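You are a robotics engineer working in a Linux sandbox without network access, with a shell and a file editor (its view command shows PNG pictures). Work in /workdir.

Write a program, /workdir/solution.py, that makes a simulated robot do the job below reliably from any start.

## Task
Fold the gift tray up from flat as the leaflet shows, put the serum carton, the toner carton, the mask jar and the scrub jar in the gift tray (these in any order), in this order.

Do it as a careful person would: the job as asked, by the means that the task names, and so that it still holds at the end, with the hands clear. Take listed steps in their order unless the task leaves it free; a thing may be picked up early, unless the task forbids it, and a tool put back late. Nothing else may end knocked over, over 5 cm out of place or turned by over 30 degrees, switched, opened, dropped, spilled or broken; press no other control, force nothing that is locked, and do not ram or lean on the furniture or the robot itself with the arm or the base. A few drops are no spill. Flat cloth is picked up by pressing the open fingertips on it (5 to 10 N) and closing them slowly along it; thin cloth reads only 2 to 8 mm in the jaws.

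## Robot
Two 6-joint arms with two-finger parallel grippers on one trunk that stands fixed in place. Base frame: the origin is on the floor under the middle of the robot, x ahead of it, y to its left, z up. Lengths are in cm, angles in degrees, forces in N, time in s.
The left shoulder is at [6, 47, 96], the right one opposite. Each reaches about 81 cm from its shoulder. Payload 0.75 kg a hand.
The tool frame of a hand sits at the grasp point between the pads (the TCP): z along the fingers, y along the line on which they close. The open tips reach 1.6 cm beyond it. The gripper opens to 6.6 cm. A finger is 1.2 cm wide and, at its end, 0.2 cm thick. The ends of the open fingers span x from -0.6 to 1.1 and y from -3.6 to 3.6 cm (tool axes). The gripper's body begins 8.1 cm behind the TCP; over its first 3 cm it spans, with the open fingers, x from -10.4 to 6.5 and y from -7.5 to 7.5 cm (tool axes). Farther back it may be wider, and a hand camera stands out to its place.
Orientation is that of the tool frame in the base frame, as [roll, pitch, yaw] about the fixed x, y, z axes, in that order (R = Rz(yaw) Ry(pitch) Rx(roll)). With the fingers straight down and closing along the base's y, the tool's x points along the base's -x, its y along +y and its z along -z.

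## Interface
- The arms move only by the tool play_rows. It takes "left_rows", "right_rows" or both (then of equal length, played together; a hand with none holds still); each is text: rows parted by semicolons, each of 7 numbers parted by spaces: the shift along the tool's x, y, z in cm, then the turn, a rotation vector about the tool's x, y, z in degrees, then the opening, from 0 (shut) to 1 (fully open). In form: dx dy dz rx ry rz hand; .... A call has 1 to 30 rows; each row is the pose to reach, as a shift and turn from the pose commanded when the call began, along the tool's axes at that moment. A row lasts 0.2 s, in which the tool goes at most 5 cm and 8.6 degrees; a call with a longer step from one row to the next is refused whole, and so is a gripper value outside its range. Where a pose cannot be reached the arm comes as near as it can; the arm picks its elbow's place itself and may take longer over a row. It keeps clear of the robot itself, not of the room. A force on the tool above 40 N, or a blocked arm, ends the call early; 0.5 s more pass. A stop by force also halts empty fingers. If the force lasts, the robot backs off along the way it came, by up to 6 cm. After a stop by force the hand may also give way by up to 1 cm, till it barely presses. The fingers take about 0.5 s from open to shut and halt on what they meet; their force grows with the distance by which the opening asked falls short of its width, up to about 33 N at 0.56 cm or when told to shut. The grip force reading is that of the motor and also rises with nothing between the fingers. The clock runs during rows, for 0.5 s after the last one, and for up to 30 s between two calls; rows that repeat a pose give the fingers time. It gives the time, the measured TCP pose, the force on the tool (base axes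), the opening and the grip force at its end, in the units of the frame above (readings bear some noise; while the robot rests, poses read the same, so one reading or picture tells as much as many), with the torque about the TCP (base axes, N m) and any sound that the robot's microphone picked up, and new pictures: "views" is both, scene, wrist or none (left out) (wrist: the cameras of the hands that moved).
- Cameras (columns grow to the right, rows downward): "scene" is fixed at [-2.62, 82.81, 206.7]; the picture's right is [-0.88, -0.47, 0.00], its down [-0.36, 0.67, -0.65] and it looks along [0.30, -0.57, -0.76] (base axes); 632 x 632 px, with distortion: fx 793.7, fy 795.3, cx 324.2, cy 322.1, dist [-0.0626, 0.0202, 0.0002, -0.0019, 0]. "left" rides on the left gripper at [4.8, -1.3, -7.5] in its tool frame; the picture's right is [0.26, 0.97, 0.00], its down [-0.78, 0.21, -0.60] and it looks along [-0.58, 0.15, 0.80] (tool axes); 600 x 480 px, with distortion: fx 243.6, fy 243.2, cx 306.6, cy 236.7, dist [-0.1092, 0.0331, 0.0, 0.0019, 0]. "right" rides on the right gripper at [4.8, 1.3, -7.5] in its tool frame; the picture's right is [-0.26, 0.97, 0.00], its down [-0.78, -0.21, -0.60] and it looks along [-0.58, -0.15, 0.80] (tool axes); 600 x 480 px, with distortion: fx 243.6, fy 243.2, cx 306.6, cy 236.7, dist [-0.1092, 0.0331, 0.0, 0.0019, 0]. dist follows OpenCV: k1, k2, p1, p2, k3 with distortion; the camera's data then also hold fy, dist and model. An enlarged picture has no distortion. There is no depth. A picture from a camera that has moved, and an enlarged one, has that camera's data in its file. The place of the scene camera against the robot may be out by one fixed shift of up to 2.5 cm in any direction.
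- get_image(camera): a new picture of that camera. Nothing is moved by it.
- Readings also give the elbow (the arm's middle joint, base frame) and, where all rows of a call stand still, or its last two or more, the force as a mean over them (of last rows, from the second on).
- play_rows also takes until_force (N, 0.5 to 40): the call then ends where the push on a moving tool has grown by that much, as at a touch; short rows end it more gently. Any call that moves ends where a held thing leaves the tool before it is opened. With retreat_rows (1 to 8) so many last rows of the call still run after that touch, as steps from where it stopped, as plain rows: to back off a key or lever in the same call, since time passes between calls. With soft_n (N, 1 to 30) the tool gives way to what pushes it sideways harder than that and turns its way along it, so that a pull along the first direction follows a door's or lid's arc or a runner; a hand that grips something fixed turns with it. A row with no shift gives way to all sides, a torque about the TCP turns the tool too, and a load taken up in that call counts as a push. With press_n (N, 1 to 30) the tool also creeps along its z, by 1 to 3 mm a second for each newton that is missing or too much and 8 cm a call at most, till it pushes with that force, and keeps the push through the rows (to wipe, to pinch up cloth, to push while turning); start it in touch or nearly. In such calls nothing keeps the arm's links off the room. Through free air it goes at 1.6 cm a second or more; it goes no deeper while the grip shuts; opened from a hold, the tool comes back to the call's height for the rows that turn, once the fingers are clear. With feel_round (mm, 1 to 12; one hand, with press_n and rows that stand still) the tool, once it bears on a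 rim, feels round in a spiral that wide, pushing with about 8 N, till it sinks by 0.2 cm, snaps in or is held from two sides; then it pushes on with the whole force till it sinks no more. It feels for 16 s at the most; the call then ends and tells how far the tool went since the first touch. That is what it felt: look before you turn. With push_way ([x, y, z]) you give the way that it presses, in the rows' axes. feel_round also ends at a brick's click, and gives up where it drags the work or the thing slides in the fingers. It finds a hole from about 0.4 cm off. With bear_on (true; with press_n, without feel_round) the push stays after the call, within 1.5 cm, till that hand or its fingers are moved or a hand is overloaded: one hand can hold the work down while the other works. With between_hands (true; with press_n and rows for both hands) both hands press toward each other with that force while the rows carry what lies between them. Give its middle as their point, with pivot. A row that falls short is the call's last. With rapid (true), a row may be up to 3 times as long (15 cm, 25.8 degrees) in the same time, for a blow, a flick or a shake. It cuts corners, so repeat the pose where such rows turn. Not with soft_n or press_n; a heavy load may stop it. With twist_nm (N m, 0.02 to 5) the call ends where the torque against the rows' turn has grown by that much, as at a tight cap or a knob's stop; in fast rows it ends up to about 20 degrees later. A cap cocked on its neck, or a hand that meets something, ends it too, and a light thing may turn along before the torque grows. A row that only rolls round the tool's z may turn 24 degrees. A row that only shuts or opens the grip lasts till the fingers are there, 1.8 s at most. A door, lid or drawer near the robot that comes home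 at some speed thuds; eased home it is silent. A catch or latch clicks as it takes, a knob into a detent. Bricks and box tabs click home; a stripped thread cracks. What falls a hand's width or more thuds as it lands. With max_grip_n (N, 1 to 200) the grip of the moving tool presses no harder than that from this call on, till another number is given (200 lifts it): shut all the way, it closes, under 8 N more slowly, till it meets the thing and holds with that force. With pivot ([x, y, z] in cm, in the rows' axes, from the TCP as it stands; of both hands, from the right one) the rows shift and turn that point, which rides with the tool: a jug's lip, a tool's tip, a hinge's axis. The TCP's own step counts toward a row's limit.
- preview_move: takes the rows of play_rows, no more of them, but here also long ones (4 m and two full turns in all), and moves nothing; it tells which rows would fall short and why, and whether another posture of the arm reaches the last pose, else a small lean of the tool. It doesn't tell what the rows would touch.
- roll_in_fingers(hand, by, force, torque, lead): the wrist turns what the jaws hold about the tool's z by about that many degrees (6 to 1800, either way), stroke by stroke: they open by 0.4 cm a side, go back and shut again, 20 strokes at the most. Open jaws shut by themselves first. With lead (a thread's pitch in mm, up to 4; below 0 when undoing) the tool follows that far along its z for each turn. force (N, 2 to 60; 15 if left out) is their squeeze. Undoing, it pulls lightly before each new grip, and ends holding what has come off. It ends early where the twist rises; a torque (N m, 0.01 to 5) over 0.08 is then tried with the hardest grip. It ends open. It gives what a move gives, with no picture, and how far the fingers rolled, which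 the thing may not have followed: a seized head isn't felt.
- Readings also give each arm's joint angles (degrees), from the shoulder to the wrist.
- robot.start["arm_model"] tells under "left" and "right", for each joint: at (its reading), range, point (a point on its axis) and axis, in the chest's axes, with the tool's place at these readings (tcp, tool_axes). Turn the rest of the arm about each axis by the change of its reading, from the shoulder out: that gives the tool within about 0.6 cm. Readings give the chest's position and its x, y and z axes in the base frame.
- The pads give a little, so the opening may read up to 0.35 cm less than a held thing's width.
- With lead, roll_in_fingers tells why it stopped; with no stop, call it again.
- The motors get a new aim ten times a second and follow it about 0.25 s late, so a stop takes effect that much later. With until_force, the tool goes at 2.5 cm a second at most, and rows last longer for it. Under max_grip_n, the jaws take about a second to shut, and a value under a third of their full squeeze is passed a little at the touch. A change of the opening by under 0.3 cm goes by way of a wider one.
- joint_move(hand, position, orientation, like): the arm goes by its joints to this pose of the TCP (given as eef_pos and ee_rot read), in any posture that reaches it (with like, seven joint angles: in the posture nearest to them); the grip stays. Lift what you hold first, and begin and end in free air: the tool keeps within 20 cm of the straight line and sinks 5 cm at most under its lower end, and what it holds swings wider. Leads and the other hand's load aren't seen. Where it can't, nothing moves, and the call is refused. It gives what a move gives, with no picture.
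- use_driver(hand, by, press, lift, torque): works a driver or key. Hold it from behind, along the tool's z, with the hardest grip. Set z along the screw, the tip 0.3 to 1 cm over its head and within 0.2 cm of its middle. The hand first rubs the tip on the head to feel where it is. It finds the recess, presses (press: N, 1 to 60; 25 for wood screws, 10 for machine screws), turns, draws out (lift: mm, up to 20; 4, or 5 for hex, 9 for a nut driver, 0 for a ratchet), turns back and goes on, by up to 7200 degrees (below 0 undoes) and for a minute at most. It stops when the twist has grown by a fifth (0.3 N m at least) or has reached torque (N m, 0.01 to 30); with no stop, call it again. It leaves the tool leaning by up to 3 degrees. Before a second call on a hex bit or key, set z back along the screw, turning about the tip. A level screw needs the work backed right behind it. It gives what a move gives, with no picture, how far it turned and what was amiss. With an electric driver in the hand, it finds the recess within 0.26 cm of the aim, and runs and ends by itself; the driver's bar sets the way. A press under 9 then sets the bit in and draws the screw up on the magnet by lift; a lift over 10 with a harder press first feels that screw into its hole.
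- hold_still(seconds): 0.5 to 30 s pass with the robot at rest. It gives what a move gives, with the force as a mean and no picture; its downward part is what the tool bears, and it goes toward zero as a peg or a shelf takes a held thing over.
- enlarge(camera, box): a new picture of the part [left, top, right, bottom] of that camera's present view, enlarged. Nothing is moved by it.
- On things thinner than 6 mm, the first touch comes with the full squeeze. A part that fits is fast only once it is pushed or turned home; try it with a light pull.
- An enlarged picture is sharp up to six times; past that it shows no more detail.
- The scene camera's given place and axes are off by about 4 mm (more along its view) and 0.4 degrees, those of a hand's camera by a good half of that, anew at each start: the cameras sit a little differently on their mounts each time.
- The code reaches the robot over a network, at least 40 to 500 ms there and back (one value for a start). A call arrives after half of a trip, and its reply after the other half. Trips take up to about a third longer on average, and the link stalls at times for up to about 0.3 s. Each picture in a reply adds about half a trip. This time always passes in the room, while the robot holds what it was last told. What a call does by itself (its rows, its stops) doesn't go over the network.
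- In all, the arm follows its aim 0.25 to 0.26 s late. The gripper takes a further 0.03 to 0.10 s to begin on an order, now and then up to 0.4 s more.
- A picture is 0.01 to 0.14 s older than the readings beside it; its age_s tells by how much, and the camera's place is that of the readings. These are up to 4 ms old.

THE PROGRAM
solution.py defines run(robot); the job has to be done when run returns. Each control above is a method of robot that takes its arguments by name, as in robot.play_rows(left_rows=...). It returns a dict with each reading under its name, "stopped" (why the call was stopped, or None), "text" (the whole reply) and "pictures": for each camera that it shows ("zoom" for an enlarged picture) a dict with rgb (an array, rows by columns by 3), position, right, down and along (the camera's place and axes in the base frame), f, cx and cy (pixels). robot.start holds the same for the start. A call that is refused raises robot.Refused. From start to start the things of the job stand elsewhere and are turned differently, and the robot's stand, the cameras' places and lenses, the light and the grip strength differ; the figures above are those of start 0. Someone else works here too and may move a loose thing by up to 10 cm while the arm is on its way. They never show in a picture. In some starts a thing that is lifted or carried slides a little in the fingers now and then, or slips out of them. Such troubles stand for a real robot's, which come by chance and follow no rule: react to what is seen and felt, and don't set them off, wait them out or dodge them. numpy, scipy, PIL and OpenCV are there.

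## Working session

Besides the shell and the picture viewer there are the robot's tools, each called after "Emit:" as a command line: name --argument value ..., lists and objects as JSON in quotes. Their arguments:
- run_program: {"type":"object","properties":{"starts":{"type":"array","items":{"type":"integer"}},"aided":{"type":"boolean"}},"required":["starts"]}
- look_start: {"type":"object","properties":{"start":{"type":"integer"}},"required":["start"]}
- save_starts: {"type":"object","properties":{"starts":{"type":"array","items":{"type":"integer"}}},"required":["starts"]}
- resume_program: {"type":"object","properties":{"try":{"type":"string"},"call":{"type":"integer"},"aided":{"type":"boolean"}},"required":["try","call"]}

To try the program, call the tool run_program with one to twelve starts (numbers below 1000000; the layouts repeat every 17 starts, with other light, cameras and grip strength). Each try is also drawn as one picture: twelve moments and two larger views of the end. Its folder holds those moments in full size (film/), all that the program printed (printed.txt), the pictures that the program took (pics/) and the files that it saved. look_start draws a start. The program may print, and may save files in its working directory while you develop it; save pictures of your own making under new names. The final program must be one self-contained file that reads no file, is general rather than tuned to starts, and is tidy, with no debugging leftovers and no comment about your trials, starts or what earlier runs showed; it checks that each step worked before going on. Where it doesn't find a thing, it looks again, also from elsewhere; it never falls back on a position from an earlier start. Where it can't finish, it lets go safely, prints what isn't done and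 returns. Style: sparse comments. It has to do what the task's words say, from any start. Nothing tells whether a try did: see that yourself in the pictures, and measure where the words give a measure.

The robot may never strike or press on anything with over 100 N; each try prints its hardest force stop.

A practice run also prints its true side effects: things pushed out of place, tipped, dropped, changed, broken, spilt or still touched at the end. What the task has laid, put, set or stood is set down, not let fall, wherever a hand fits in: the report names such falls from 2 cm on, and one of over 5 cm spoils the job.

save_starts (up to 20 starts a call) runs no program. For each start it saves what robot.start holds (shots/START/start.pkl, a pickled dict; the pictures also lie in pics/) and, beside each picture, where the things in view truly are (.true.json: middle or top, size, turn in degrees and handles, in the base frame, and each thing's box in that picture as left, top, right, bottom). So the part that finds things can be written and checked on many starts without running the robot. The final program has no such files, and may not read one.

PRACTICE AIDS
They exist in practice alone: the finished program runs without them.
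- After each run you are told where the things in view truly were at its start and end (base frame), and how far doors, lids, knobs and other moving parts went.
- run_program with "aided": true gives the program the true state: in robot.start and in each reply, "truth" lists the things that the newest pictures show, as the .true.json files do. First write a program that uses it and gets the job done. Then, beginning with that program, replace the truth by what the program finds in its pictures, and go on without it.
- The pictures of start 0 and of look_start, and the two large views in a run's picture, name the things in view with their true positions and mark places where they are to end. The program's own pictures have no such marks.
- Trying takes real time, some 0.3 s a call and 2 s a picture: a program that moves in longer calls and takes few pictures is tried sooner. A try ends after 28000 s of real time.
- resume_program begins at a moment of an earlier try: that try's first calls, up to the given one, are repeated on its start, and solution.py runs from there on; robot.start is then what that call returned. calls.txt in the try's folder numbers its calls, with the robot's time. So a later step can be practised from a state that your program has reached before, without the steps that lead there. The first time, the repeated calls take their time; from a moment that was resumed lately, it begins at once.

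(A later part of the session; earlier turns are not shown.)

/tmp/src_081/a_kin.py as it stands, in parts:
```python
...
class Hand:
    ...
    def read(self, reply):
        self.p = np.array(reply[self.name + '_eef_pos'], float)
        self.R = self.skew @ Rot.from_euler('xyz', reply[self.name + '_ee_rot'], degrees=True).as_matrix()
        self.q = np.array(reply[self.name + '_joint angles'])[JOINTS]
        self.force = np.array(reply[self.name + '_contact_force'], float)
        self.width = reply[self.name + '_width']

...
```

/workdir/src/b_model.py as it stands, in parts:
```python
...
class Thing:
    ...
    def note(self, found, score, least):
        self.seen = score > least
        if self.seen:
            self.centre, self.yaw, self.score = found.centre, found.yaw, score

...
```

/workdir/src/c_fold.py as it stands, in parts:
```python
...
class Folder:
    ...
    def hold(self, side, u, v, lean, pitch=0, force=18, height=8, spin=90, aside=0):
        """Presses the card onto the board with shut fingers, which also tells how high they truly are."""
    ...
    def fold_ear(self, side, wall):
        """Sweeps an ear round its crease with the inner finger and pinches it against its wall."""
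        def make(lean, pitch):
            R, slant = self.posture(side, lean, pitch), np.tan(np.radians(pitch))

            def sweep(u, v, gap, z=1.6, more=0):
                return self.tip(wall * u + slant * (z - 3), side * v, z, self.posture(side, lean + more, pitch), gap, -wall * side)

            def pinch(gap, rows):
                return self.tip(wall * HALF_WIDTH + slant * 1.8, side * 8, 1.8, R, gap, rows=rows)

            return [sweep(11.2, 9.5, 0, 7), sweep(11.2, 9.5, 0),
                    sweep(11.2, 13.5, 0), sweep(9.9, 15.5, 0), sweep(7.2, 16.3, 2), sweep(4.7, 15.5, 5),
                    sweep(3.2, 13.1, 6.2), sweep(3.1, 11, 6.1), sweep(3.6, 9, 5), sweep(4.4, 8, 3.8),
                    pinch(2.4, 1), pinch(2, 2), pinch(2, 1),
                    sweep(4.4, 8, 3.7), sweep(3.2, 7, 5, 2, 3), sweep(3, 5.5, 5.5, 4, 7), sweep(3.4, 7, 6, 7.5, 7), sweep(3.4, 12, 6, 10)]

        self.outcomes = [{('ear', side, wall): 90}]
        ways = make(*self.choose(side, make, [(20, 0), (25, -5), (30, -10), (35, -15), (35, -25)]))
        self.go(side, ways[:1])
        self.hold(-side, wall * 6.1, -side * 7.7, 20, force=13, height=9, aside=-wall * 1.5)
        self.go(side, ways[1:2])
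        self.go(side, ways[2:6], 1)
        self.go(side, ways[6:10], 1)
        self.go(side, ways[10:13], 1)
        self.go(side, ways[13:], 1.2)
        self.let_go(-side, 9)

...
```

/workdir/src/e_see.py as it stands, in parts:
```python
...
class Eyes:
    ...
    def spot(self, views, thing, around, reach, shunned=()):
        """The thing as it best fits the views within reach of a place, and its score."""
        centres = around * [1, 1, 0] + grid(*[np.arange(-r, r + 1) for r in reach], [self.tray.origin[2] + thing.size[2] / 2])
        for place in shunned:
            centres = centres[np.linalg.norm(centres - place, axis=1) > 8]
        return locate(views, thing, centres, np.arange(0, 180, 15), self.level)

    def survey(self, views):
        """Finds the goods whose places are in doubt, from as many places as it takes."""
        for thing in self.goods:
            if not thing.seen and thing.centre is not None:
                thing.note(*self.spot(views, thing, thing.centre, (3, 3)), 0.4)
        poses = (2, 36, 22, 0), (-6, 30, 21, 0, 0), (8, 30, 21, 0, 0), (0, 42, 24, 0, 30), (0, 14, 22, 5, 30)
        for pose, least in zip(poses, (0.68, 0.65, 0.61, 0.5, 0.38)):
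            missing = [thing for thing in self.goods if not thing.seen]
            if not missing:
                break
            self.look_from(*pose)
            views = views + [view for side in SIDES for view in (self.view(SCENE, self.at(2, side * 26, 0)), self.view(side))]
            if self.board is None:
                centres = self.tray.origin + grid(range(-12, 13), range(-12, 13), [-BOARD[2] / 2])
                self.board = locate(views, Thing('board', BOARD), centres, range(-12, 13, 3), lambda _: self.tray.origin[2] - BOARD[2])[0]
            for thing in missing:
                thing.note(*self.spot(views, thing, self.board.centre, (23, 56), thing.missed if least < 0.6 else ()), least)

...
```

```bash
cd /workdir && for r in 088_start140 088_start141 088_start142 087_start139; do echo == $r; awk "/STEP fold in/{f=1} /STEP close/{f=0} f" runs/$r/log.txt | grep -E "STEP|fold_ear|hold|!!" | sed -E 's/ w[0-9.]+ e\[[^]]*\] o[-0-9.]+//; s/ q5=[0-9]+//' | cut -c1-150 | head -44; done | head -120
```

```text
== 088_start140
STEP fold in the right front ear 1
[94] fold_ear r [-11.3  -9.6   7.1] F[0. 0. 2.] bw=92 fw=92 lbe=-43 lfe=-40 rbe=-43 rfe=-40 T39.1,6.5,5
[95] hold l [-4.6  7.8  2.5] F[ 1. -2.  3.] bw=92 fw=92 lbe=-43 lfe=-40 rbe=-43 rfe=-40 T39.1,6.5,5
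[97] hold l [-5.9  8.   0.3] F[-1.  2. 22.] bw=92 fw=82 lbe=-42 lfe=-32 rbe=-43 rfe=-40 T38.2,6.5,7
[98] fold_ear r [-11.2  -9.4   1.7] F[1. 1. 2.] bw=92 fw=82 lbe=-42 lfe=-32 rbe=-43 rfe=-40 T38.2,6.5,7
[99] fold_ear r [ -4.8 -15.7   1.6][ -9.7 -15.6   1.6] F[-4. -5.  2.] bw=92 fw=82 lbe=-42 lfe=-32 rbe=-43 rfe=54 T38.5,6.7,9
[100] fold_ear r [-4.2 -8.3  1.5][-8.2 -8.3  1.5] F[-4. -6.  2.] bw=92 fw=82 lbe=-42 lfe=-32 rbe=-43 rfe=148 T38.5,6.7,9
[101] fold_ear r [-6.  -8.1  1.7][-8.  -8.1  1.7] F[ 4.  5. -4.] bw=92 fw=82 lbe=-42 lfe=-32 rbe=-43 rfe=168 T38.6,6.7,9
[102] fold_ear r [ -3.4 -11.9   9.9][ -9.4 -11.9   9.9] F[ 4.  5. -2.] bw=92 fw=82 lbe=-42 lfe=-32 rbe=-43 rfe=88 T38.6,6.7,9
STEP fold in the left front ear 1
[108] fold_ear l [-11.2   9.5   7. ] F[ 0. -1.  2.] bw=92 fw=82 lbe=-42 lfe=-32 rbe=-42 rfe=88 T38.6,6.7,9
[109] hold r [-4.7 -7.6  2.6] F[1. 1. 3.] bw=92 fw=82 lbe=-42 lfe=-32 rbe=-42 rfe=88 T38.6,6.7,9
[111] hold r [-5.7 -8.   0.3] F[ 4.  4. 18.] bw=92 fw=77 lbe=-42 lfe=-31 rbe=-42 rfe=88 T38.5,6.6,9
[112] fold_ear l [-11.3   9.5   1.6] F[ 1. -1.  2.] bw=92 fw=77 lbe=-42 lfe=-31 rbe=-42 rfe=88 T38.5,6.6,9
[113] fold_ear l [-9.7 15.5  1.7][-4.7 15.5  1.7] F[-6.  3.  3.] bw=92 fw=81 lbe=-42 lfe=26 rbe=-42 rfe=88 T39.7,6.0,3
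[114] fold_ear l [-8.1  8.2  1.7][-4.1  8.2  1.7] F[-2.  4.  2.] bw=92 fw=80 lbe=-42 lfe=172 rbe=-42 rfe=88 T39.7,6.0,3
[115] fold_ear l [-7.4  8.2  2. ][-5.4  8.2  2.1] F[ 6. -1. -3.] bw=92 fw=63 lbe=-42 lfe=172 rbe=-42 rfe=85 T39.2,6.2,5
[116] fold_ear l [-9.5 12.  10. ][-3.5 12.  10.1] F[ 4. -4. -2.] bw=92 fw=74 lbe=-42 lfe=95 rbe=-42 rfe=85 T39.2,6.2,5
STEP fold in the right back ear 1
[122] fold_ear r [10.8 -9.5  6.9] F[-9. -6.  1.] bw=92 fw=74 lbe=-42 lfe=95 rbe=-42 rfe=85 T39.2,6.1,5
[123] hold l [4.6 7.7 2.6] F[ 2. -1.  2.] bw=92 fw=74 lbe=-42 lfe=95 rbe=-42 rfe=85 T39.2,6.1,5
[125] hold l [5.7 7.6 0.3] F[-8.  2. 19.] bw=86 fw=74 lbe=-42 lfe=95 rbe=-42 rfe=85 T39.3,6.1,5
[126] fold_ear r [11.5 -9.6  1.8] F[-6. -4.  2.] bw=86 fw=74 lbe=-42 lfe=95 rbe=-42 rfe=85 T39.3,6.1,5
[127] fold_ear r [  9.9 -15.7   2. ][  5.  -15.5   1.6] F[ 8.  4. -3.] bw=86 fw=74 lbe=-42 lfe=95 rbe=58 rfe=85 T39.3,6.1,5
[128] fold_ear r [ 8.3 -8.3  1.6][ 4.4 -8.2  1.3] F[-7. -8.  2.] bw=86 fw=74 lbe=-42 lfe=95 rbe=148 rfe=85 T39.3,6.1,5
[129] fold_ear r [ 7.9 -8.2  1.6][ 5.9 -8.1  1.5] F[-6. -6.  1.] bw=86 fw=74 lbe=-42 lfe=95 rbe=164 rfe=85 T39.3,6.2,5
[130] fold_ear r [  8.7 -12.1  10.4][  2.8 -11.9   9.9] F[ 7.  6. -2.] bw=86 fw=74 lbe=-42 lfe=95 rbe=85 rfe=85 T39.3,6.2,5
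STEP fold in the left back ear 1
[136] fold_ear l [11.1  9.5  6.8] F[-6.  2.  0.] bw=86 fw=74 lbe=-42 lfe=95 rbe=85 rfe=85 T39.3,6.2,5
[137] hold r [ 4.5 -7.6  2.6] F[2. 1. 2.] bw=86 fw=74 lbe=-42 lfe=95 rbe=85 rfe=85 T39.3,6.2,5
[139] hold r [ 5.9 -7.8  0.2] F[-8. -5. 21.] bw=82 fw=74 lbe=-32 lfe=95 rbe=85 rfe=85 T40.1,6.5,3
[140] fold_ear l [11.6  9.6  1.9] F[ 2. -0.  4.] bw=82 fw=74 lbe=-34 lfe=95 rbe=85 rfe=85 T40.1,6.5,3
[141] fold_ear l [ 4.9 15.6  1.6][ 9.8 15.6  1.6] F[ 8. -3. -2.] bw=82 fw=74 lbe=66 lfe=95 rbe=85 rfe=85 T40.1,6.5,3
[142] fold_ear l [ 7.3 12.2  1.1][11.3 12.5  1.1] F[-6. 21.  5.] bw=69 fw=74 lbe=107 lfe=95 rbe=85 rfe=85 T40.5,6.5,2
[143] fold_ear l [ 8.9 12.2  1.3][11.  12.4  1.3] F[-6. 20.  4.] bw=76 fw=74 lbe=114 lfe=95 rbe=85 rfe=85 T40.7,6.4,1
[144] fold_ear l [ 3.4 11.9 10. ][ 9.3 12.  10. ] F[ 6. -4. -2.] bw=82 fw=74 lbe=67 lfe=95 rbe=84 rfe=85 T40.0,5.8,5
STEP fold in the left back ear 2
[150] fold_ear l [11.   9.7  6.8] F[-6.  2.  0.] bw=82 fw=75 lbe=67 lfe=95 rbe=84 rfe=85 T40.1,5.8,5
[151] hold r [ 4.6 -7.7  2.5] F[2. 2. 2.] bw=82 fw=75 lbe=67 lfe=95 rbe=84 rfe=85 T40.1,5.8,5
[153] hold r [ 5.7 -7.7  0.2] F[-5.  1. 18.] bw=79 fw=75 lbe=66 lfe=95 rbe=84 rfe=85 T40.2,5.9,5
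[154] fold_ear l [11.   9.7  1.5] F[-1.  1.  2.] bw=79 fw=75 lbe=66 lfe=95 rbe=84 rfe=85 T40.2,5.9,5
[155] fold_ear l [ 4.8 15.5  1.5][ 9.8 15.5  1.5] F[ 5. -2. -3.] bw=80 fw=75 lbe=66 lfe=95 rbe=84 rfe=85 T40.2,5.9,5
[156] fold_ear l [4.6 8.3 1.5][8.5 8.3 1.5] F[-5.  5.  2.] bw=81 fw=75 lbe=144 lfe=95 rbe=84 rfe=85 T40.1,5.8,6
[157] fold_ear l [6.2 8.1 1.7][8.2 8.2 1.7] F[-6.  3.  2.] bw=81 fw=75 lbe=165 lfe=94 rbe=84 rfe=85 T39.9,5.7,7
== 088_start141
STEP fold in the right front ear 1
[87] fold_ear r [-11.2  -9.7   7. ] F[1. 1. 2.] bw=92 fw=92 lbe=-40 lfe=-41 rbe=-40 rfe=-41 T39.4,-3.7,-4
[88] hold l [-4.6  7.8  2.5] F[ 2. -2.  2.] bw=92 fw=92 lbe=-40 lfe=-41 rbe=-40 rfe=-41 T39.4,-3.7,-4
[90] hold l [-5.8  8.   0.3] F[ 3. -2. 17.] bw=92 fw=83 lbe=-40 lfe=-37 rbe=-40 rfe=-40 T39.0,-3.5,-4
[91] fold_ear r [-11.2  -9.5   1.6] F[0. 0. 1.] bw=92 fw=83 lbe=-40 lfe=-37 rbe=-40 rfe=-40 T39.0,-3.5,-4
[92] fold_ear r [ -4.8 -15.4   1.7][ -9.7 -15.4   1.7] F[-4. -3.  2.] bw=92 fw=83 lbe=-40 lfe=-37 rbe=-40 rfe=59 T39.0,-3.5,-3
[93] fold_ear r [-4.2 -8.1  1.7][-8.1 -8.1  1.6] F[-4. -5.  2.] bw=92 fw=83 lbe=-40 lfe=-37 rbe=-40 rfe=144 T39.0,-3.5,-3
[94] fold_ear r [-6.  -8.1  1.8][-8.  -8.1  1.8] F[ 5.  4. -5.] bw=92 fw=83 lbe=-40 lfe=-37 rbe=-40 rfe=166 T39.2,-3.4,-2
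[95] fold_ear r [ -3.5 -12.1   9.9][ -9.4 -12.1   9.9] F[ 3.  4. -2.] bw=92 fw=83 lbe=-40 lfe=-37 rbe=-40 rfe=88 T39.2,-3.4,-2
STEP fold in the left front ear 1
[101] fold_ear l [-11.2   9.4   7.2] F[ 2. -1.  2.] bw=92 fw=83 lbe=-40 lfe=-37 rbe=-40 rfe=88 T39.2,-3.4,-2
[102] hold r [-4.7 -7.6  2.7] F[1. 1. 1.] bw=92 fw=83 lbe=-40 lfe=-37 rbe=-40 rfe=88 T39.2,-3.4,-2
[104] hold r [-5.7 -8.   0.3] F[ 4.  4. 14.] bw=92 fw=80 lbe=-40 lfe=-36 rbe=-40 rfe=88 T39.0,-3.5,-2
[105] fold_ear l [-11.3   9.4   1.6] F[ 1. -1.  3.] bw=92 fw=80 lbe=-40 lfe=-35 rbe=-40 rfe=88 T39.0,-3.5,-2
[106] fold_ear l [-9.8 15.5  1.5][-4.9 15.5  1.5] F[-5.  5.  1.] bw=92 fw=81 lbe=-40 lfe=54 rbe=-40 rfe=88 T39.3,-3.6,-4
[107] fold_ear l [-8.2  8.3  1.5][-4.2  8.3  1.5] F[-3.  7.  1.] bw=92 fw=81 lbe=-40 lfe=147 rbe=-40 rfe=88 T39.3,-3.7,-4
[108] fold_ear l [-7.9  8.1  1.8][-5.9  8.1  1.8] F[ 6. -7. -3.] bw=92 fw=81 lbe=-40 lfe=167 rbe=-40 rfe=88 T39.3,-3.7,-4
[109] fold_ear l [-9.4 12.  10. ][-3.4 12.  10. ] F[ 5. -6. -2.] bw=92 fw=81 lbe=-40 lfe=88 rbe=-40 rfe=88 T39.3,-3.7,-4
STEP fold in the right back ear 1
[115] fold_ear r [11.  -9.7  7. ] F[-5. -4.  1.] bw=92 fw=81 lbe=-40 lfe=88 rbe=-40 rfe=88 T39.3,-3.7,-4
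[116] hold l [4.4 7.7 2.6] F[ 2. -1.  2.] bw=92 fw=81 lbe=-40 lfe=88 rbe=-40 rfe=88 T39.3,-3.7,-4
[118] hold l [5.8 7.7 0.3] F[-7.  3. 20.] bw=83 fw=81 lbe=-37 lfe=88 rbe=-38 rfe=88 T39.8,-3.8,-4
[119] fold_ear r [11.2 -9.6  1.6] F[2. 0. 1.] bw=83 fw=81 lbe=-37 lfe=88 rbe=-38 rfe=88 T39.8,-3.8,-4
[120] fold_ear r [  9.7 -15.6   1.6][  4.7 -15.6   1.6] F[ 5.  3. -3.] bw=83 fw=81 lbe=-37 lfe=88 rbe=60 rfe=88 T39.8,-3.8,-4
[121] fold_ear r [ 8.2 -8.1  1.6][ 4.3 -8.1  1.6] F[-4. -5.  1.] bw=83 fw=81 lbe=-37 lfe=88 rbe=146 rfe=88 T39.8,-3.8,-4
[122] fold_ear r [ 7.9 -8.   1.8][ 5.9 -8.   1.8] F[-5. -2.  2.] bw=83 fw=81 lbe=-37 lfe=88 rbe=164 rfe=88 T39.6,-3.7,-5
[123] fold_ear r [  9.4 -11.9  10. ][  3.4 -12.   10. ] F[ 6.  4. -2.] bw=83 fw=81 lbe=-37 lfe=88 rbe=87 rfe=88 T39.6,-3.7,-5
STEP fold in the left back ear 1
[129] fold_ear l [11.1  9.6  6.8] F[-9.  7.  0.] bw=83 fw=81 lbe=-37 lfe=88 rbe=87 rfe=88 T39.6,-3.7,-5
[130] hold r [ 4.5 -7.8  2.7] F[-1. -0.  2.] bw=83 fw=81 lbe=-37 lfe=88 rbe=87 rfe=88 T39.6,-3.7,-5
[132] hold r [ 6.  -7.9  0.3] F[-7. -4. 18.] bw=80 fw=81 lbe=-31 lfe=88 rbe=87 rfe=88 T40.2,-3.6,-6
[133] fold_ear l [11.3  9.4  1.4] F[ 2. -2.  2.] bw=80 fw=81 lbe=-30 lfe=88 rbe=87 rfe=88 T40.3,-3.6,-6
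[134] fold_ear l [ 4.9 15.6  1.6][ 9.8 15.6  1.6] F[ 9. -4. -3.] bw=81 fw=81 lbe=57 lfe=88 rbe=87 rfe=87 T39.8,-3.7,-3
[135] fold_ear l [4.3 8.1 1.4][8.3 8.1 1.4] F[-8.  8.  2.] bw=81 fw=81 lbe=150 lfe=88 rbe=87 rfe=87 T39.8,-3.7,-3
[136] fold_ear l [5.9 7.9 1.6][7.8 7.9 1.6] F[-8.  7.  1.] bw=82 fw=81 lbe=167 lfe=88 rbe=87 rfe=87 T39.7,-3.7,-3
[137] fold_ear l [ 3.5 12.  10.1][ 9.4 12.  10.1] F[ 8. -7. -2.] bw=81 fw=81 lbe=88 lfe=88 rbe=87 rfe=87 T39.8,-3.7,-3
== 088_start142
STEP fold in the right front ear 1
[133] fold_ear r [-11.   -9.6   7. ] F[1. 1. 2.] bw=93 fw=88 lbe=-43 lfe=-39 rbe=-43 rfe=-39 T42.7,-2.0,1
[134] hold l [-4.7  7.6  2.6] F[ 0. -2.  2.] bw=93 fw=88 lbe=-43 lfe=-39 rbe=-43 rfe=-39 T42.7,-2.0,1
[136] hold l [-5.9  8.2  0.3] F[ 1. -1. 18.] bw=92 fw=82 lbe=-43 lfe=-35 rbe=-43 rfe=-37 T42.3,-1.9,1
[137] fold_ear r [-11.   -9.6   1.6] F[1. 0. 2.] bw=92 fw=82 lbe=-43 lfe=-35 rbe=-43 rfe=-37 T42.3,-1.9,1
[138] fold_ear r [ -4.9 -15.4   1.6][ -9.9 -15.4   1.6] F[-5. -4.  1.] bw=92 fw=82 lbe=-43 lfe=-35 rbe=-43 rfe=58 T42.3,-1.9,1
[139] fold_ear r [-4.1 -8.3  1.6][-8.  -8.2  1.6] F[-4. -4.  2.] bw=92 fw=82 lbe=-43 lfe=-35 rbe=-43 rfe=149 T42.3,-1.9,1
[140] fold_ear r [-5.9 -8.1  1.8][-8.  -8.1  1.8] F[ 3.  2. -4.] bw=92 fw=82 lbe=-43 lfe=-35 rbe=-43 rfe=168 T42.3,-1.9,2
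[141] fold_ear r [ -3.4 -12.    9.9][ -9.4 -12.    9.9] F[ 6.  4. -2.] bw=92 fw=82 lbe=-43 lfe=-35 rbe=-43 rfe=88 T42.3,-1.9,2
STEP fold in the left front ear 1
[147] fold_ear l [-11.1   9.5   7. ] F[ 0. -0.  1.] bw=92 fw=82 lbe=-43 lfe=-35 rbe=-43 rfe=88 T42.3,-1.9,2
[148] hold r [-4.5 -7.7  2.4] F[1. 2. 2.] bw=92 fw=82 lbe=-43 lfe=-35 rbe=-43 rfe=88 T42.3,-1.9,2
[150] hold r [-5.7 -8.2  0.3] F[ 0. -0. 19.] bw=92 fw=74 lbe=-43 lfe=-34 rbe=-43 rfe=88 T42.1,-2.0,1
[151] fold_ear l [-11.2   9.4   1.7] F[-0. -1.  2.] bw=92 fw=74 lbe=-43 lfe=-34 rbe=-43 rfe=88 T42.1,-2.0,1
[152] fold_ear l [-12.7  14.1   2.1][-8.5 13.8  2.1] F[ 2. -4. -3.] bw=92 fw=81 lbe=-43 lfe=5 rbe=-43 rfe=88 T42.9,-2.7,-4
!! stopped in row 12 (left hand): the force on the tool passed its limit at 40 N (the readings are from after the stop); the commanded pose is now the
STEP slide the tray to its place for the front ears 2
STEP fold in the left front ear 2
[170] fold_ear l [-11.3   9.4   7. ] F[ 1. -1.  1.] bw=92 fw=88 lbe=-42 lfe=4 rbe=-42 rfe=88 T42.9,-2.5,1
[171] hold r [-4.6 -7.7  2.5] F[2. 1. 1.] bw=92 fw=88 lbe=-42 lfe=4 rbe=-42 rfe=88 T42.9,-2.5,1
[173] hold r [-5.6 -8.1  0.3] F[ 4.  2. 18.] bw=92 fw=72 lbe=-42 lfe=4 rbe=-42 rfe=88 T42.8,-2.5,0
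[174] fold_ear l [-11.4   9.5   1.7] F[ 0. -1.  3.] bw=92 fw=72 lbe=-42 lfe=4 rbe=-42 rfe=88 T42.8,-2.5,0
[175] fold_ear l [-9.7 15.5  1.6][-4.8 15.4  1.6] F[-4.  3.  0.] bw=92 fw=72 lbe=-42 lfe=65 rbe=-42 rfe=88 T42.8,-2.5,0
[176] fold_ear l [-8.3  8.2  1.3][-4.6  8.2  1.3] F[-5.  6.  2.] bw=92 fw=72 lbe=-42 lfe=151 rbe=-42 rfe=88 T43.0,-2.6,-1
[177] fold_ear l [-8.   8.1  1.7][-6.1  8.1  1.7] F[ 3. -3. -4.] bw=92 fw=73 lbe=-42 lfe=170 rbe=-42 rfe=88 T43.3,-2.8,-2
[178] fold_ear l [-9.4 12.   9.8][-3.5 12.   9.8] F[ 4. -5. -2.] bw=92 fw=73 lbe=-42 lfe=90 rbe=-42 rfe=88 T43.3,-2.8,-2
STEP fold in the right back ear 1
[184] fold_ear r [10.9 -9.4  6.9] F[-9. -4. -1.] bw=92 fw=74 lbe=-42 lfe=90 rbe=-42 rfe=88 T43.3,-2.9,-2
[185] hold l [4.6 7.7 2.4] F[ 2. -2.  2.] bw=92 fw=74 lbe=-42 lfe=90 rbe=-42 rfe=88 T43.3,-2.9,-2
[187] hold l [5.8 7.6 0.3] F[-7.  2. 15.] bw=83 fw=74 lbe=-37 lfe=90 rbe=-39 rfe=88 T43.9,-3.1,-2
[188] fold_ear r [11.1 -9.4  1.8] F[1. 0. 2.] bw=83 fw=74 lbe=-37 lfe=90 rbe=-39 rfe=88 T43.9,-3.1,-2
[189] fold_ear r [ 10.  -15.8   1.6][  5.  -15.8   1.5] F[ 8.  3. -3.] bw=83 fw=74 lbe=-37 lfe=90 rbe=61 rfe=88 T43.9,-3.0,-2
[190] fold_ear r [ 8.7 -8.4  1.4][ 4.4 -8.4  1.4] F[-2. -3.  2.] bw=84 fw=74 lbe=-37 lfe=90 rbe=142 rfe=88 T43.8,-2.9,-3
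[191] fold_ear r [ 7.9 -8.   1.6][ 5.9 -8.   1.6] F[-5. -4.  2.] bw=84 fw=74 lbe=-37 lfe=90 rbe=163 rfe=88 T43.4,-2.7,-5
[192] fold_ear r [  9.4 -12.    9.8][  3.4 -12.    9.8] F[ 8.  4. -1.] bw=84 fw=74 lbe=-37 lfe=90 rbe=86 rfe=88 T43.4,-2.7,-5
STEP fold in the left back ear 1
[198] fold_ear l [10.7  9.4  6.7] F[-9.  6.  0.] bw=84 fw=74 lbe=-37 lfe=90 rbe=86 rfe=88 T43.4,-2.7,-5
```

```bash
cd /workdir && rm -rf /tmp/src_088 && cp -r src /tmp/src_088 && python3 - <<'E'
import re
p='src/c_fold.py'; s=open(p).read()
s=s.replace("self.hold(-side, wall * 6.1, -side * 7.7, 20, force=13, height=9, aside=-wall * 1.5)","self.hold(-side, wall * 5.75, -side * 7.7, 20, force=13, height=9, aside=-wall * 1.2)")
open(p,'w').write(s)
p='src/e_see.py'; s=open(p).read()
s=s.replace("""                thing.note(*self.spot(views, thing, thing.centre, (3, 3)), 0.4)
""","""                found, score = self.spot(views, thing, thing.centre, (3, 3))
                thing.note(found, score, 0.4 if np.linalg.norm(found.centre - thing.centre) < 2 else 0.68)
""")
open(p,'w').write(s)
E
diff -r /tmp/src_088 src; ./mk3 dev/dbg.py
```

```text
diff -r /tmp/src_088/c_fold.py src/c_fold.py
205c205
<         self.hold(-side, wall * 6.1, -side * 7.7, 20, force=13, height=9, aside=-wall * 1.5)
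---
>         self.hold(-side, wall * 5.75, -side * 7.7, 20, force=13, height=9, aside=-wall * 1.2)
diff -r /tmp/src_088/e_see.py src/e_see.py
368c368,369
<                 thing.note(*self.spot(views, thing, thing.centre, (3, 3)), 0.4)
---
>                 found, score = self.spot(views, thing, thing.centre, (3, 3))
>                 thing.note(found, score, 0.4 if np.linalg.norm(found.centre - thing.centre) < 2 else 0.68)
```

Emit:
run_program --starts '[145,146,147,148]' --aided true

```text
start 145: the program ran to its end; ended at 719 s after 349 calls; force stops 0; side effects: none; picture: runs/089_start145/film.png
truly, at the start (base frame, cm): gift tray middle [40.9, -10.8, 74.9], turned -88.0 degrees; serum carton middle [49.5, 23.8, 76.5], turned 82.0 degrees; gift tray inside top [41.3, -10.8, 75.1], turned -88.0 degrees; toner carton middle [57.3, -13.1, 76.5], turned 77.0 degrees; mask jar middle [27.7, 11.8, 76.8], turned 101.0 degrees; scrub jar middle [27.9, -43.3, 76.8], turned -46.0 degrees; gift tray right outer wall middle [41.5, -25.9, 74.9], turned to 0.0 degrees (shut 90.0, open 0.0); gift tray right wall top middle [41.6, -28.8, 74.9], turned to 0.0 degrees (shut 90.0, open 0.0); gift tray right inner wall middle [41.7, -31.7, 74.9], turned to 0.0 degrees (shut 90.0, open 0.0); gift tray right front ear middle [31.9, -26.6, 74.9], turned to 0.0 degrees (shut 90.0, open 0.0); gift tray right back ear middle [51.1, -25.9, 74.9], turned to 0.0 degrees (shut 90.0, open 0.0); blue work board middle [42.9, -10.7, 74.4], turned -88.0 degrees; gift tray left inner wall middle [40.2, 10.1, 74.9], turned to 0.0 degrees (shut 90.0, open 0.0); gift tray left wall top middle [40.3, 7.2, 74.9], turned to 0.0 degrees (shut 90.0, open 0.0);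 gift tray left front ear middle [30.8, 4.3, 74.9], turned to 0.0 degrees (shut 90.0, open 0.0); gift tray front wall middle [31.2, -11.2, 74.9], turned to 0.0 degrees (shut 90.0, open 0.0)
truly, at the end (base frame, cm): gift tray middle [39.3, -11.3, 74.9], turned -93.0 degrees; serum carton middle [40.7, -3.9, 76.8], turned -1.0 degrees; gift tray inside top [39.7, -11.3, 75.1], turned -93.0 degrees; toner carton middle [39.5, -18.5, 76.8], turned -2.0 degrees; mask jar middle [42.6, -11.4, 77.1], turned 79.0 degrees; scrub jar middle [36.8, -11.2, 77.1], turned -48.0 degrees; gift tray right wall top middle [38.8, -23.6, 80.0], turned to 93.8 degrees (shut 90.0, open 0.0); gift tray left wall top middle [39.9, 0.9, 80.0], turned to 91.2 degrees (shut 90.0, open 0.0); gift tray right outer wall middle [38.8, -23.9, 77.5], turned to 89.5 degrees (shut 90.0, open 0.0); gift tray left outer wall middle [39.9, 1.3, 77.5], turned to 89.5 degrees (shut 90.0, open 0.0); gift tray right inner wall middle [38.8, -23.2, 77.5], turned to 85.4 degrees (shut 90.0, open 0.0); gift tray left inner wall middle [39.9, 0.6, 77.5], turned to 88.0 degrees (shut 90.0, open 0.0); gift tray back wall middle [46.4, -11.6, 77.5], turned to 91.2 degrees (shut 90.0, open 0.0); gift tray front wall middle [32.3, -11.0, 77.5], turned to 91.1 degrees (shut 90.0, open 0.0); blue work board middle [43.0, -10.8, 74.4], turned -88.0 degrees; leaflet middle [73.9, -28.0, 87.3], turned -90.0 degrees
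truly, parts that move: gift tray right outer wall turns from 90 (shut) to 0 (open) degrees: 0 at the start, 0 to 90.5 on the way, 89.5 at the end; gift tray right wall top turns from 90 (shut) to 0 (open) degrees: 0 at the start, 0 to 100.4 on the way, 93.8 at the end; gift tray right inner wall turns from 90 (shut) to 0 (open) degrees: 0 at the start, 0 to 110 on the way, 85.4 at the end; gift tray right front ear turns from 90 (shut) to 0 (open) degrees: 0 at the start, -70.9 to 165.5 on the way, 89.6 at the end; gift tray right back ear turns from 90 (shut) to 0 (open) degrees: 0 at the start, -78.9 to 167.7 on the way, 89.6 at the end; gift tray left inner wall turns from 90 (shut) to 0 (open) degrees: 0 at the start, 0 to 111.3 on the way, 88 at the end; gift tray left wall top turns from 90 (shut) to 0 (open) degrees: 0 at the start, 0 to 99.3 on the way, 91.2 at the end; gift tray left front ear turns from 90 (shut) to 0 (open) degrees: 0 at the start, -66.7 to 166 on the way, 89.6 at the end
stopped in row 5 (right hand): the held thing left the tool; the commanded pose is now the measured one
retried: {}
The tray is folded and packed.

start 146: the program ran to its end; ended at 692 s after 359 calls; force stops 0; side effects: none; picture: runs/089_start146/film.png
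truly, at the start (base frame, cm): gift tray middle [39.9, 2.4, 74.9], turned -91.0 degrees; serum carton middle [32.2, 40.6, 76.3], turned -22.0 degrees; gift tray inside top [40.3, 2.4, 75.1], turned -91.0 degrees; toner carton middle [57.2, -19.3, 76.5], turned 108.0 degrees; mask jar middle [49.6, 43.4, 76.0], turned 176.0 degrees; scrub jar middle [57.8, -2.9, 76.8], turned -123.0 degrees; gift tray front wall middle [30.2, 2.6, 74.9], turned to -0.0 degrees (shut 90.0, open 0.0); gift tray right outer wall middle [39.6, -12.8, 74.9], turned to 0.0 degrees (shut 90.0, open 0.0); gift tray right front ear middle [30.0, -12.8, 74.9], turned to 0.0 degrees (shut 90.0, open 0.0); blue work board middle [41.9, 2.3, 74.4], turned -91.0 degrees; gift tray right wall top middle [39.6, -15.7, 74.9], turned to -0.0 degrees (shut 90.0, open 0.0); gift tray left inner wall middle [40.4, 23.2, 74.9], turned to -0.0 degrees (shut 90.0, open 0.0); gift tray right inner wall middle [39.5, -18.5, 74.9], turned to -0.0 degrees (shut 90.0, open 0.0); gift tray left wall top middle [40.3, 20.4, 74.9], turned to -0.0 degrees (shut 90.0, open 0.0); gift tray back wall middle [49.7, 2.2, 74.9], turned to -0.0 degrees (shut 90.0, open 0.0); gift tray right back ear middle [49.2, -13.2, 74.9], turned to 0.0 degrees (shut 90.0, open 0.0)
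truly, at the end (base frame, cm): gift tray middle [39.2, 2.3, 74.9], turned -89.0 degrees; serum carton middle [39.4, 9.8, 76.8], turned 0.0 degrees; gift tray inside top [39.6, 2.3, 75.1], turned -89.0 degrees; toner carton middle [40.4, -5.4, 76.8], turned 1.0 degrees; mask jar middle [42.5, 2.8, 77.1], turned 177.0 degrees; scrub jar middle [37.2, 2.0, 77.1], turned -102.0 degrees; gift tray left wall top middle [38.9, 14.6, 80.0], turned to 93.0 degrees (shut 90.0, open 0.0); gift tray right wall top middle [39.4, -10.0, 80.0], turned to 92.9 degrees (shut 90.0, open 0.0); gift tray right outer wall middle [39.4, -10.3, 77.5], turned to 89.5 degrees (shut 90.0, open 0.0); gift tray left outer wall middle [38.9, 14.9, 77.5], turned to 89.5 degrees (shut 90.0, open 0.0); gift tray right inner wall middle [39.4, -9.6, 77.5], turned to 86.3 degrees (shut 90.0, open 0.0); gift tray left inner wall middle [38.9, 14.2, 77.5], turned to 86.1 degrees (shut 90.0, open 0.0); gift tray back wall middle [46.3, 2.5, 77.5], turned to 90.4 degrees (shut 90.0, open 0.0); gift tray front wall middle [32.1, 2.2, 77.5], turned to 91.4 degrees (shut 90.0, open 0.0); blue work board middle [42.0, 2.4, 74.4], turned -91.0 degrees; leaflet middle [73.9, -18.0, 87.3], turned -90.0 degrees
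truly, parts that move: gift tray front wall turns from 90 (shut) to 0 (open) degrees: -0 at the start, -0 to 160.3 on the way, 91.4 at the end; gift tray right outer wall turns from 90 (shut) to 0 (open) degrees: 0 at the start, 0 to 90.5 on the way, 89.5 at the end; gift tray right front ear turns from 90 (shut) to 0 (open) degrees: 0 at the start, -76.8 to 162.6 on the way, 89.6 at the end; gift tray right wall top turns from 90 (shut) to 0 (open) degrees: -0 at the start, -0 to 99.6 on the way, 92.9 at the end; gift tray left inner wall turns from 90 (shut) to 0 (open) degrees: -0 at the start, -0 to 109.7 on the way, 86.1 at the end; gift tray right inner wall turns from 90 (shut) to 0 (open) degrees: -0 at the start, -0 to 107.5 on the way, 86.3 at the end; gift tray left wall top turns from 90 (shut) to 0 (open) degrees: -0 at the start, -0 to 99.6 on the way, 93 at the end; gift tray back wall turns from 90 (shut) to 0 (open) degrees: -0 at the start, -0.1 to 160.5 on the way, 90.4 at the end
retried: {}
The tray is folded and packed.

start 147: the program ran to its end; ended at 801 s after 407 calls; force stops 0; side effects: none; picture: runs/089_start147/film.png
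truly, at the start (base frame, cm): gift tray middle [40.8, -5.7, 74.9], turned -88.0 degrees; serum carton middle [58.0, 13.9, 76.5], turned 62.0 degrees; gift tray inside top [41.2, -5.7, 75.1], turned -88.0 degrees; toner carton middle [55.7, -31.3, 76.5], turned 173.0 degrees; mask jar middle [30.9, 31.0, 76.5], turned 8.0 degrees; scrub jar middle [44.9, -34.0, 76.8], turned -128.0 degrees; gift tray left front ear middle [30.6, 9.3, 74.9], turned to 0.0 degrees (shut 90.0, open 0.0); gift tray left outer wall middle [40.2, 9.4, 74.9], turned to 0.0 degrees (shut 90.0, open 0.0); gift tray left wall top middle [40.1, 12.3, 74.9], turned to -0.0 degrees (shut 90.0, open 0.0); gift tray left inner wall middle [39.9, 15.1, 74.9], turned to -0.0 degrees (shut 90.0, open 0.0); gift tray right inner wall middle [41.7, -26.6, 74.9], turned to -0.0 degrees (shut 90.0, open 0.0); gift tray front wall middle [31.1, -6.1, 74.9], turned to -0.0 degrees (shut 90.0, open 0.0); gift tray right wall top middle [41.5, -23.7, 74.9], turned to -0.0 degrees (shut 90.0, open 0.0); gift tray left back ear middle [49.7, 10.1, 74.9], turned to 0.0 degrees (shut 90.0, open 0.0); gift tray right outer wall middle [41.4, -20.9, 74.9], turned to 0.0 degrees (shut 90.0, open 0.0); blue work board middle [42.8, -5.6, 74.4], turned -88.0 degrees
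truly, at the end (base frame, cm): gift tray middle [40.8, -6.6, 74.9], turned -92.0 degrees; serum carton middle [41.4, 0.8, 76.8], turned -2.0 degrees; gift tray inside top [41.1, -6.6, 75.1], turned -92.0 degrees; toner carton middle [40.5, -14.0, 76.8], turned 178.0 degrees; mask jar middle [38.6, -6.5, 77.1], turned 6.0 degrees; scrub jar middle [43.8, -6.6, 77.1], turned -129.0 degrees; gift tray right wall top middle [40.4, -18.8, 80.0], turned to 93.3 degrees (shut 90.0, open 0.0); gift tray left wall top middle [41.1, 5.7, 80.0], turned to 91.4 degrees (shut 90.0, open 0.0); gift tray right outer wall middle [40.4, -19.2, 77.5], turned to 89.5 degrees (shut 90.0, open 0.0); gift tray left outer wall middle [41.1, 6.0, 77.5], turned to 89.5 degrees (shut 90.0, open 0.0); gift tray right inner wall middle [40.4, -18.5, 77.5], turned to 85.9 degrees (shut 90.0, open 0.0); gift tray left inner wall middle [41.1, 5.3, 77.5], turned to 87.8 degrees (shut 90.0, open 0.0); gift tray front wall middle [33.7, -6.4, 77.5], turned to 91.4 degrees (shut 90.0, open 0.0); gift tray back wall middle [47.8, -6.8, 77.5], turned to 91.4 degrees (shut 90.0, open 0.0); blue work board middle [42.9, -5.7, 74.4], turned -88.0 degrees; leaflet middle [73.8, -22.7, 87.3], turned -89.0 degrees
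truly, parts that move: gift tray left front ear turns from 90 (shut) to 0 (open) degrees: 0 at the start, -69.7 to 168.9 on the way, 89.6 at the end; gift tray left outer wall turns from 90 (shut) to 0 (open) degrees: 0 at the start, 0 to 90.6 on the way, 89.5 at the end; gift tray left wall top turns from 90 (shut) to 0 (open) degrees: -0 at the start, -0 to 100.2 on the way, 91.4 at the end; gift tray left inner wall turns from 90 (shut) to 0 (open) degrees: -0 at the start, -0 to 132.9 on the way, 87.8 at the end; gift tray right inner wall turns from 90 (shut) to 0 (open) degrees: -0 at the start, -0 to 108.5 on the way, 85.9 at the end; gift tray front wall turns from 90 (shut) to 0 (open) degrees: -0 at the start, -0 to 159.1 on the way, 91.4 at the end; gift tray right wall top turns from 90 (shut) to 0 (open) degrees: -0 at the start, -0 to 99.5 on the way, 93.3 at the end; gift tray left back ear turns from 90 (shut) to 0 (open) degrees: 0 at the start, -78.1 to 164 on the way, 89.6 at the end
stopped in row 6 (right hand): the held thing left the tool; the commanded pose is now the measured one
retried: {'fold in the left back ear': 2, 'put the toner carton in the tray': 2}
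The tray is folded and packed.

start 148: the program ran to its end; ended at 921 s after 401 calls; force stops 0; side effects: none; picture: runs/089_start148/film.png
truly, at the start (base frame, cm): gift tray middle [39.4, 7.7, 74.9], turned -89.0 degrees; serum carton middle [57.1, 38.0, 76.5], turned -114.0 degrees; gift tray inside top [39.8, 7.7, 75.1], turned -89.0 degrees; toner carton middle [53.9, -24.5, 76.5], turned -171.0 degrees; mask jar middle [54.9, 24.8, 76.8], turned -25.0 degrees; scrub jar middle [31.9, -29.3, 76.6], turned 155.0 degrees; gift tray left back ear middle [48.6, 23.4, 74.9], turned to 0.0 degrees (shut 90.0, open 0.0); gift tray left wall top middle [39.0, 25.8, 74.9], turned to -0.0 degrees (shut 90.0, open 0.0); gift tray left inner wall middle [38.9, 28.6, 74.9], turned to -0.0 degrees (shut 90.0, open 0.0); gift tray left outer wall middle [39.0, 22.9, 74.9], turned to 0.0 degrees (shut 90.0, open 0.0); gift tray left front ear middle [29.5, 22.9, 74.9], turned to 0.0 degrees (shut 90.0, open 0.0); gift tray back wall middle [49.1, 7.9, 74.9], turned to -0.0 degrees (shut 90.0, open 0.0); gift tray right front ear middle [30.1, -7.9, 74.9], turned to 0.0 degrees (shut 90.0, open 0.0); blue work board middle [41.4, 7.8, 74.4], turned -89.0 degrees; leaflet middle [73.9, 31.0, 87.3], turned -90.0 degrees; gift tray right wall top middle [39.8, -10.3, 74.9], turned to -0.0 degrees (shut 90.0, open 0.0)
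truly, at the end (base frame, cm): gift tray middle [39.4, 7.4, 74.9], turned -89.0 degrees; serum carton middle [38.9, 14.7, 76.8], turned -178.0 degrees; gift tray inside top [39.8, 7.4, 75.1], turned -89.0 degrees; toner carton middle [39.8, 0.2, 76.8], turned -179.0 degrees; mask jar middle [42.5, 7.4, 77.1], turned -22.0 degrees; scrub jar middle [37.1, 7.3, 77.1], turned 156.0 degrees; gift tray left wall top middle [39.1, 19.7, 80.0], turned to 92.6 degrees (shut 90.0, open 0.0); gift tray right wall top middle [39.7, -4.9, 80.0], turned to 91.9 degrees (shut 90.0, open 0.0); gift tray left outer wall middle [39.1, 20.0, 77.5], turned to 89.5 degrees (shut 90.0, open 0.0); gift tray right outer wall middle [39.7, -5.2, 77.5], turned to 89.5 degrees (shut 90.0, open 0.0); gift tray left inner wall middle [39.1, 19.3, 77.5], turned to 86.6 degrees (shut 90.0, open 0.0); gift tray right inner wall middle [39.6, -4.5, 77.5], turned to 87.3 degrees (shut 90.0, open 0.0); gift tray front wall middle [32.3, 7.3, 77.5], turned to 91.3 degrees (shut 90.0, open 0.0); gift tray back wall middle [46.5, 7.6, 77.5], turned to 91.5 degrees (shut 90.0, open 0.0); blue work board middle [41.5, 7.8, 74.4], turned -89.0 degrees; leaflet middle [74.7, -15.0, 87.3], turned -90.0 degrees
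truly, parts that move: gift tray left back ear turns from 90 (shut) to 0 (open) degrees: 0 at the start, -77.9 to 168.9 on the way, 89.6 at the end; gift tray left wall top turns from 90 (shut) to 0 (open) degrees: -0 at the start, -0 to 99.2 on the way, 92.6 at the end; gift tray left inner wall turns from 90 (shut) to 0 (open) degrees: -0 at the start, -0 to 111 on the way, 86.6 at the end; gift tray left outer wall turns from 90 (shut) to 0 (open) degrees: 0 at the start, 0 to 90.5 on the way, 89.5 at the end; gift tray left front ear turns from 90 (shut) to 0 (open) degrees: 0 at the start, -75.4 to 164.1 on the way, 89.6 at the end; gift tray back wall turns from 90 (shut) to 0 (open) degrees: -0 at the start, -0.1 to 160.7 on the way, 91.5 at the end; gift tray right front ear turns from 90 (shut) to 0 (open) degrees: 0 at the start, -75.4 to 167 on the way, 89.6 at the end; gift tray right wall top turns from 90 (shut) to 0 (open) degrees: -0 at the start, -0 to 99.9 on the way, 91.9 at the end
retried: {'fold in the left back ear': 5}
The tray is folded and packed.
```

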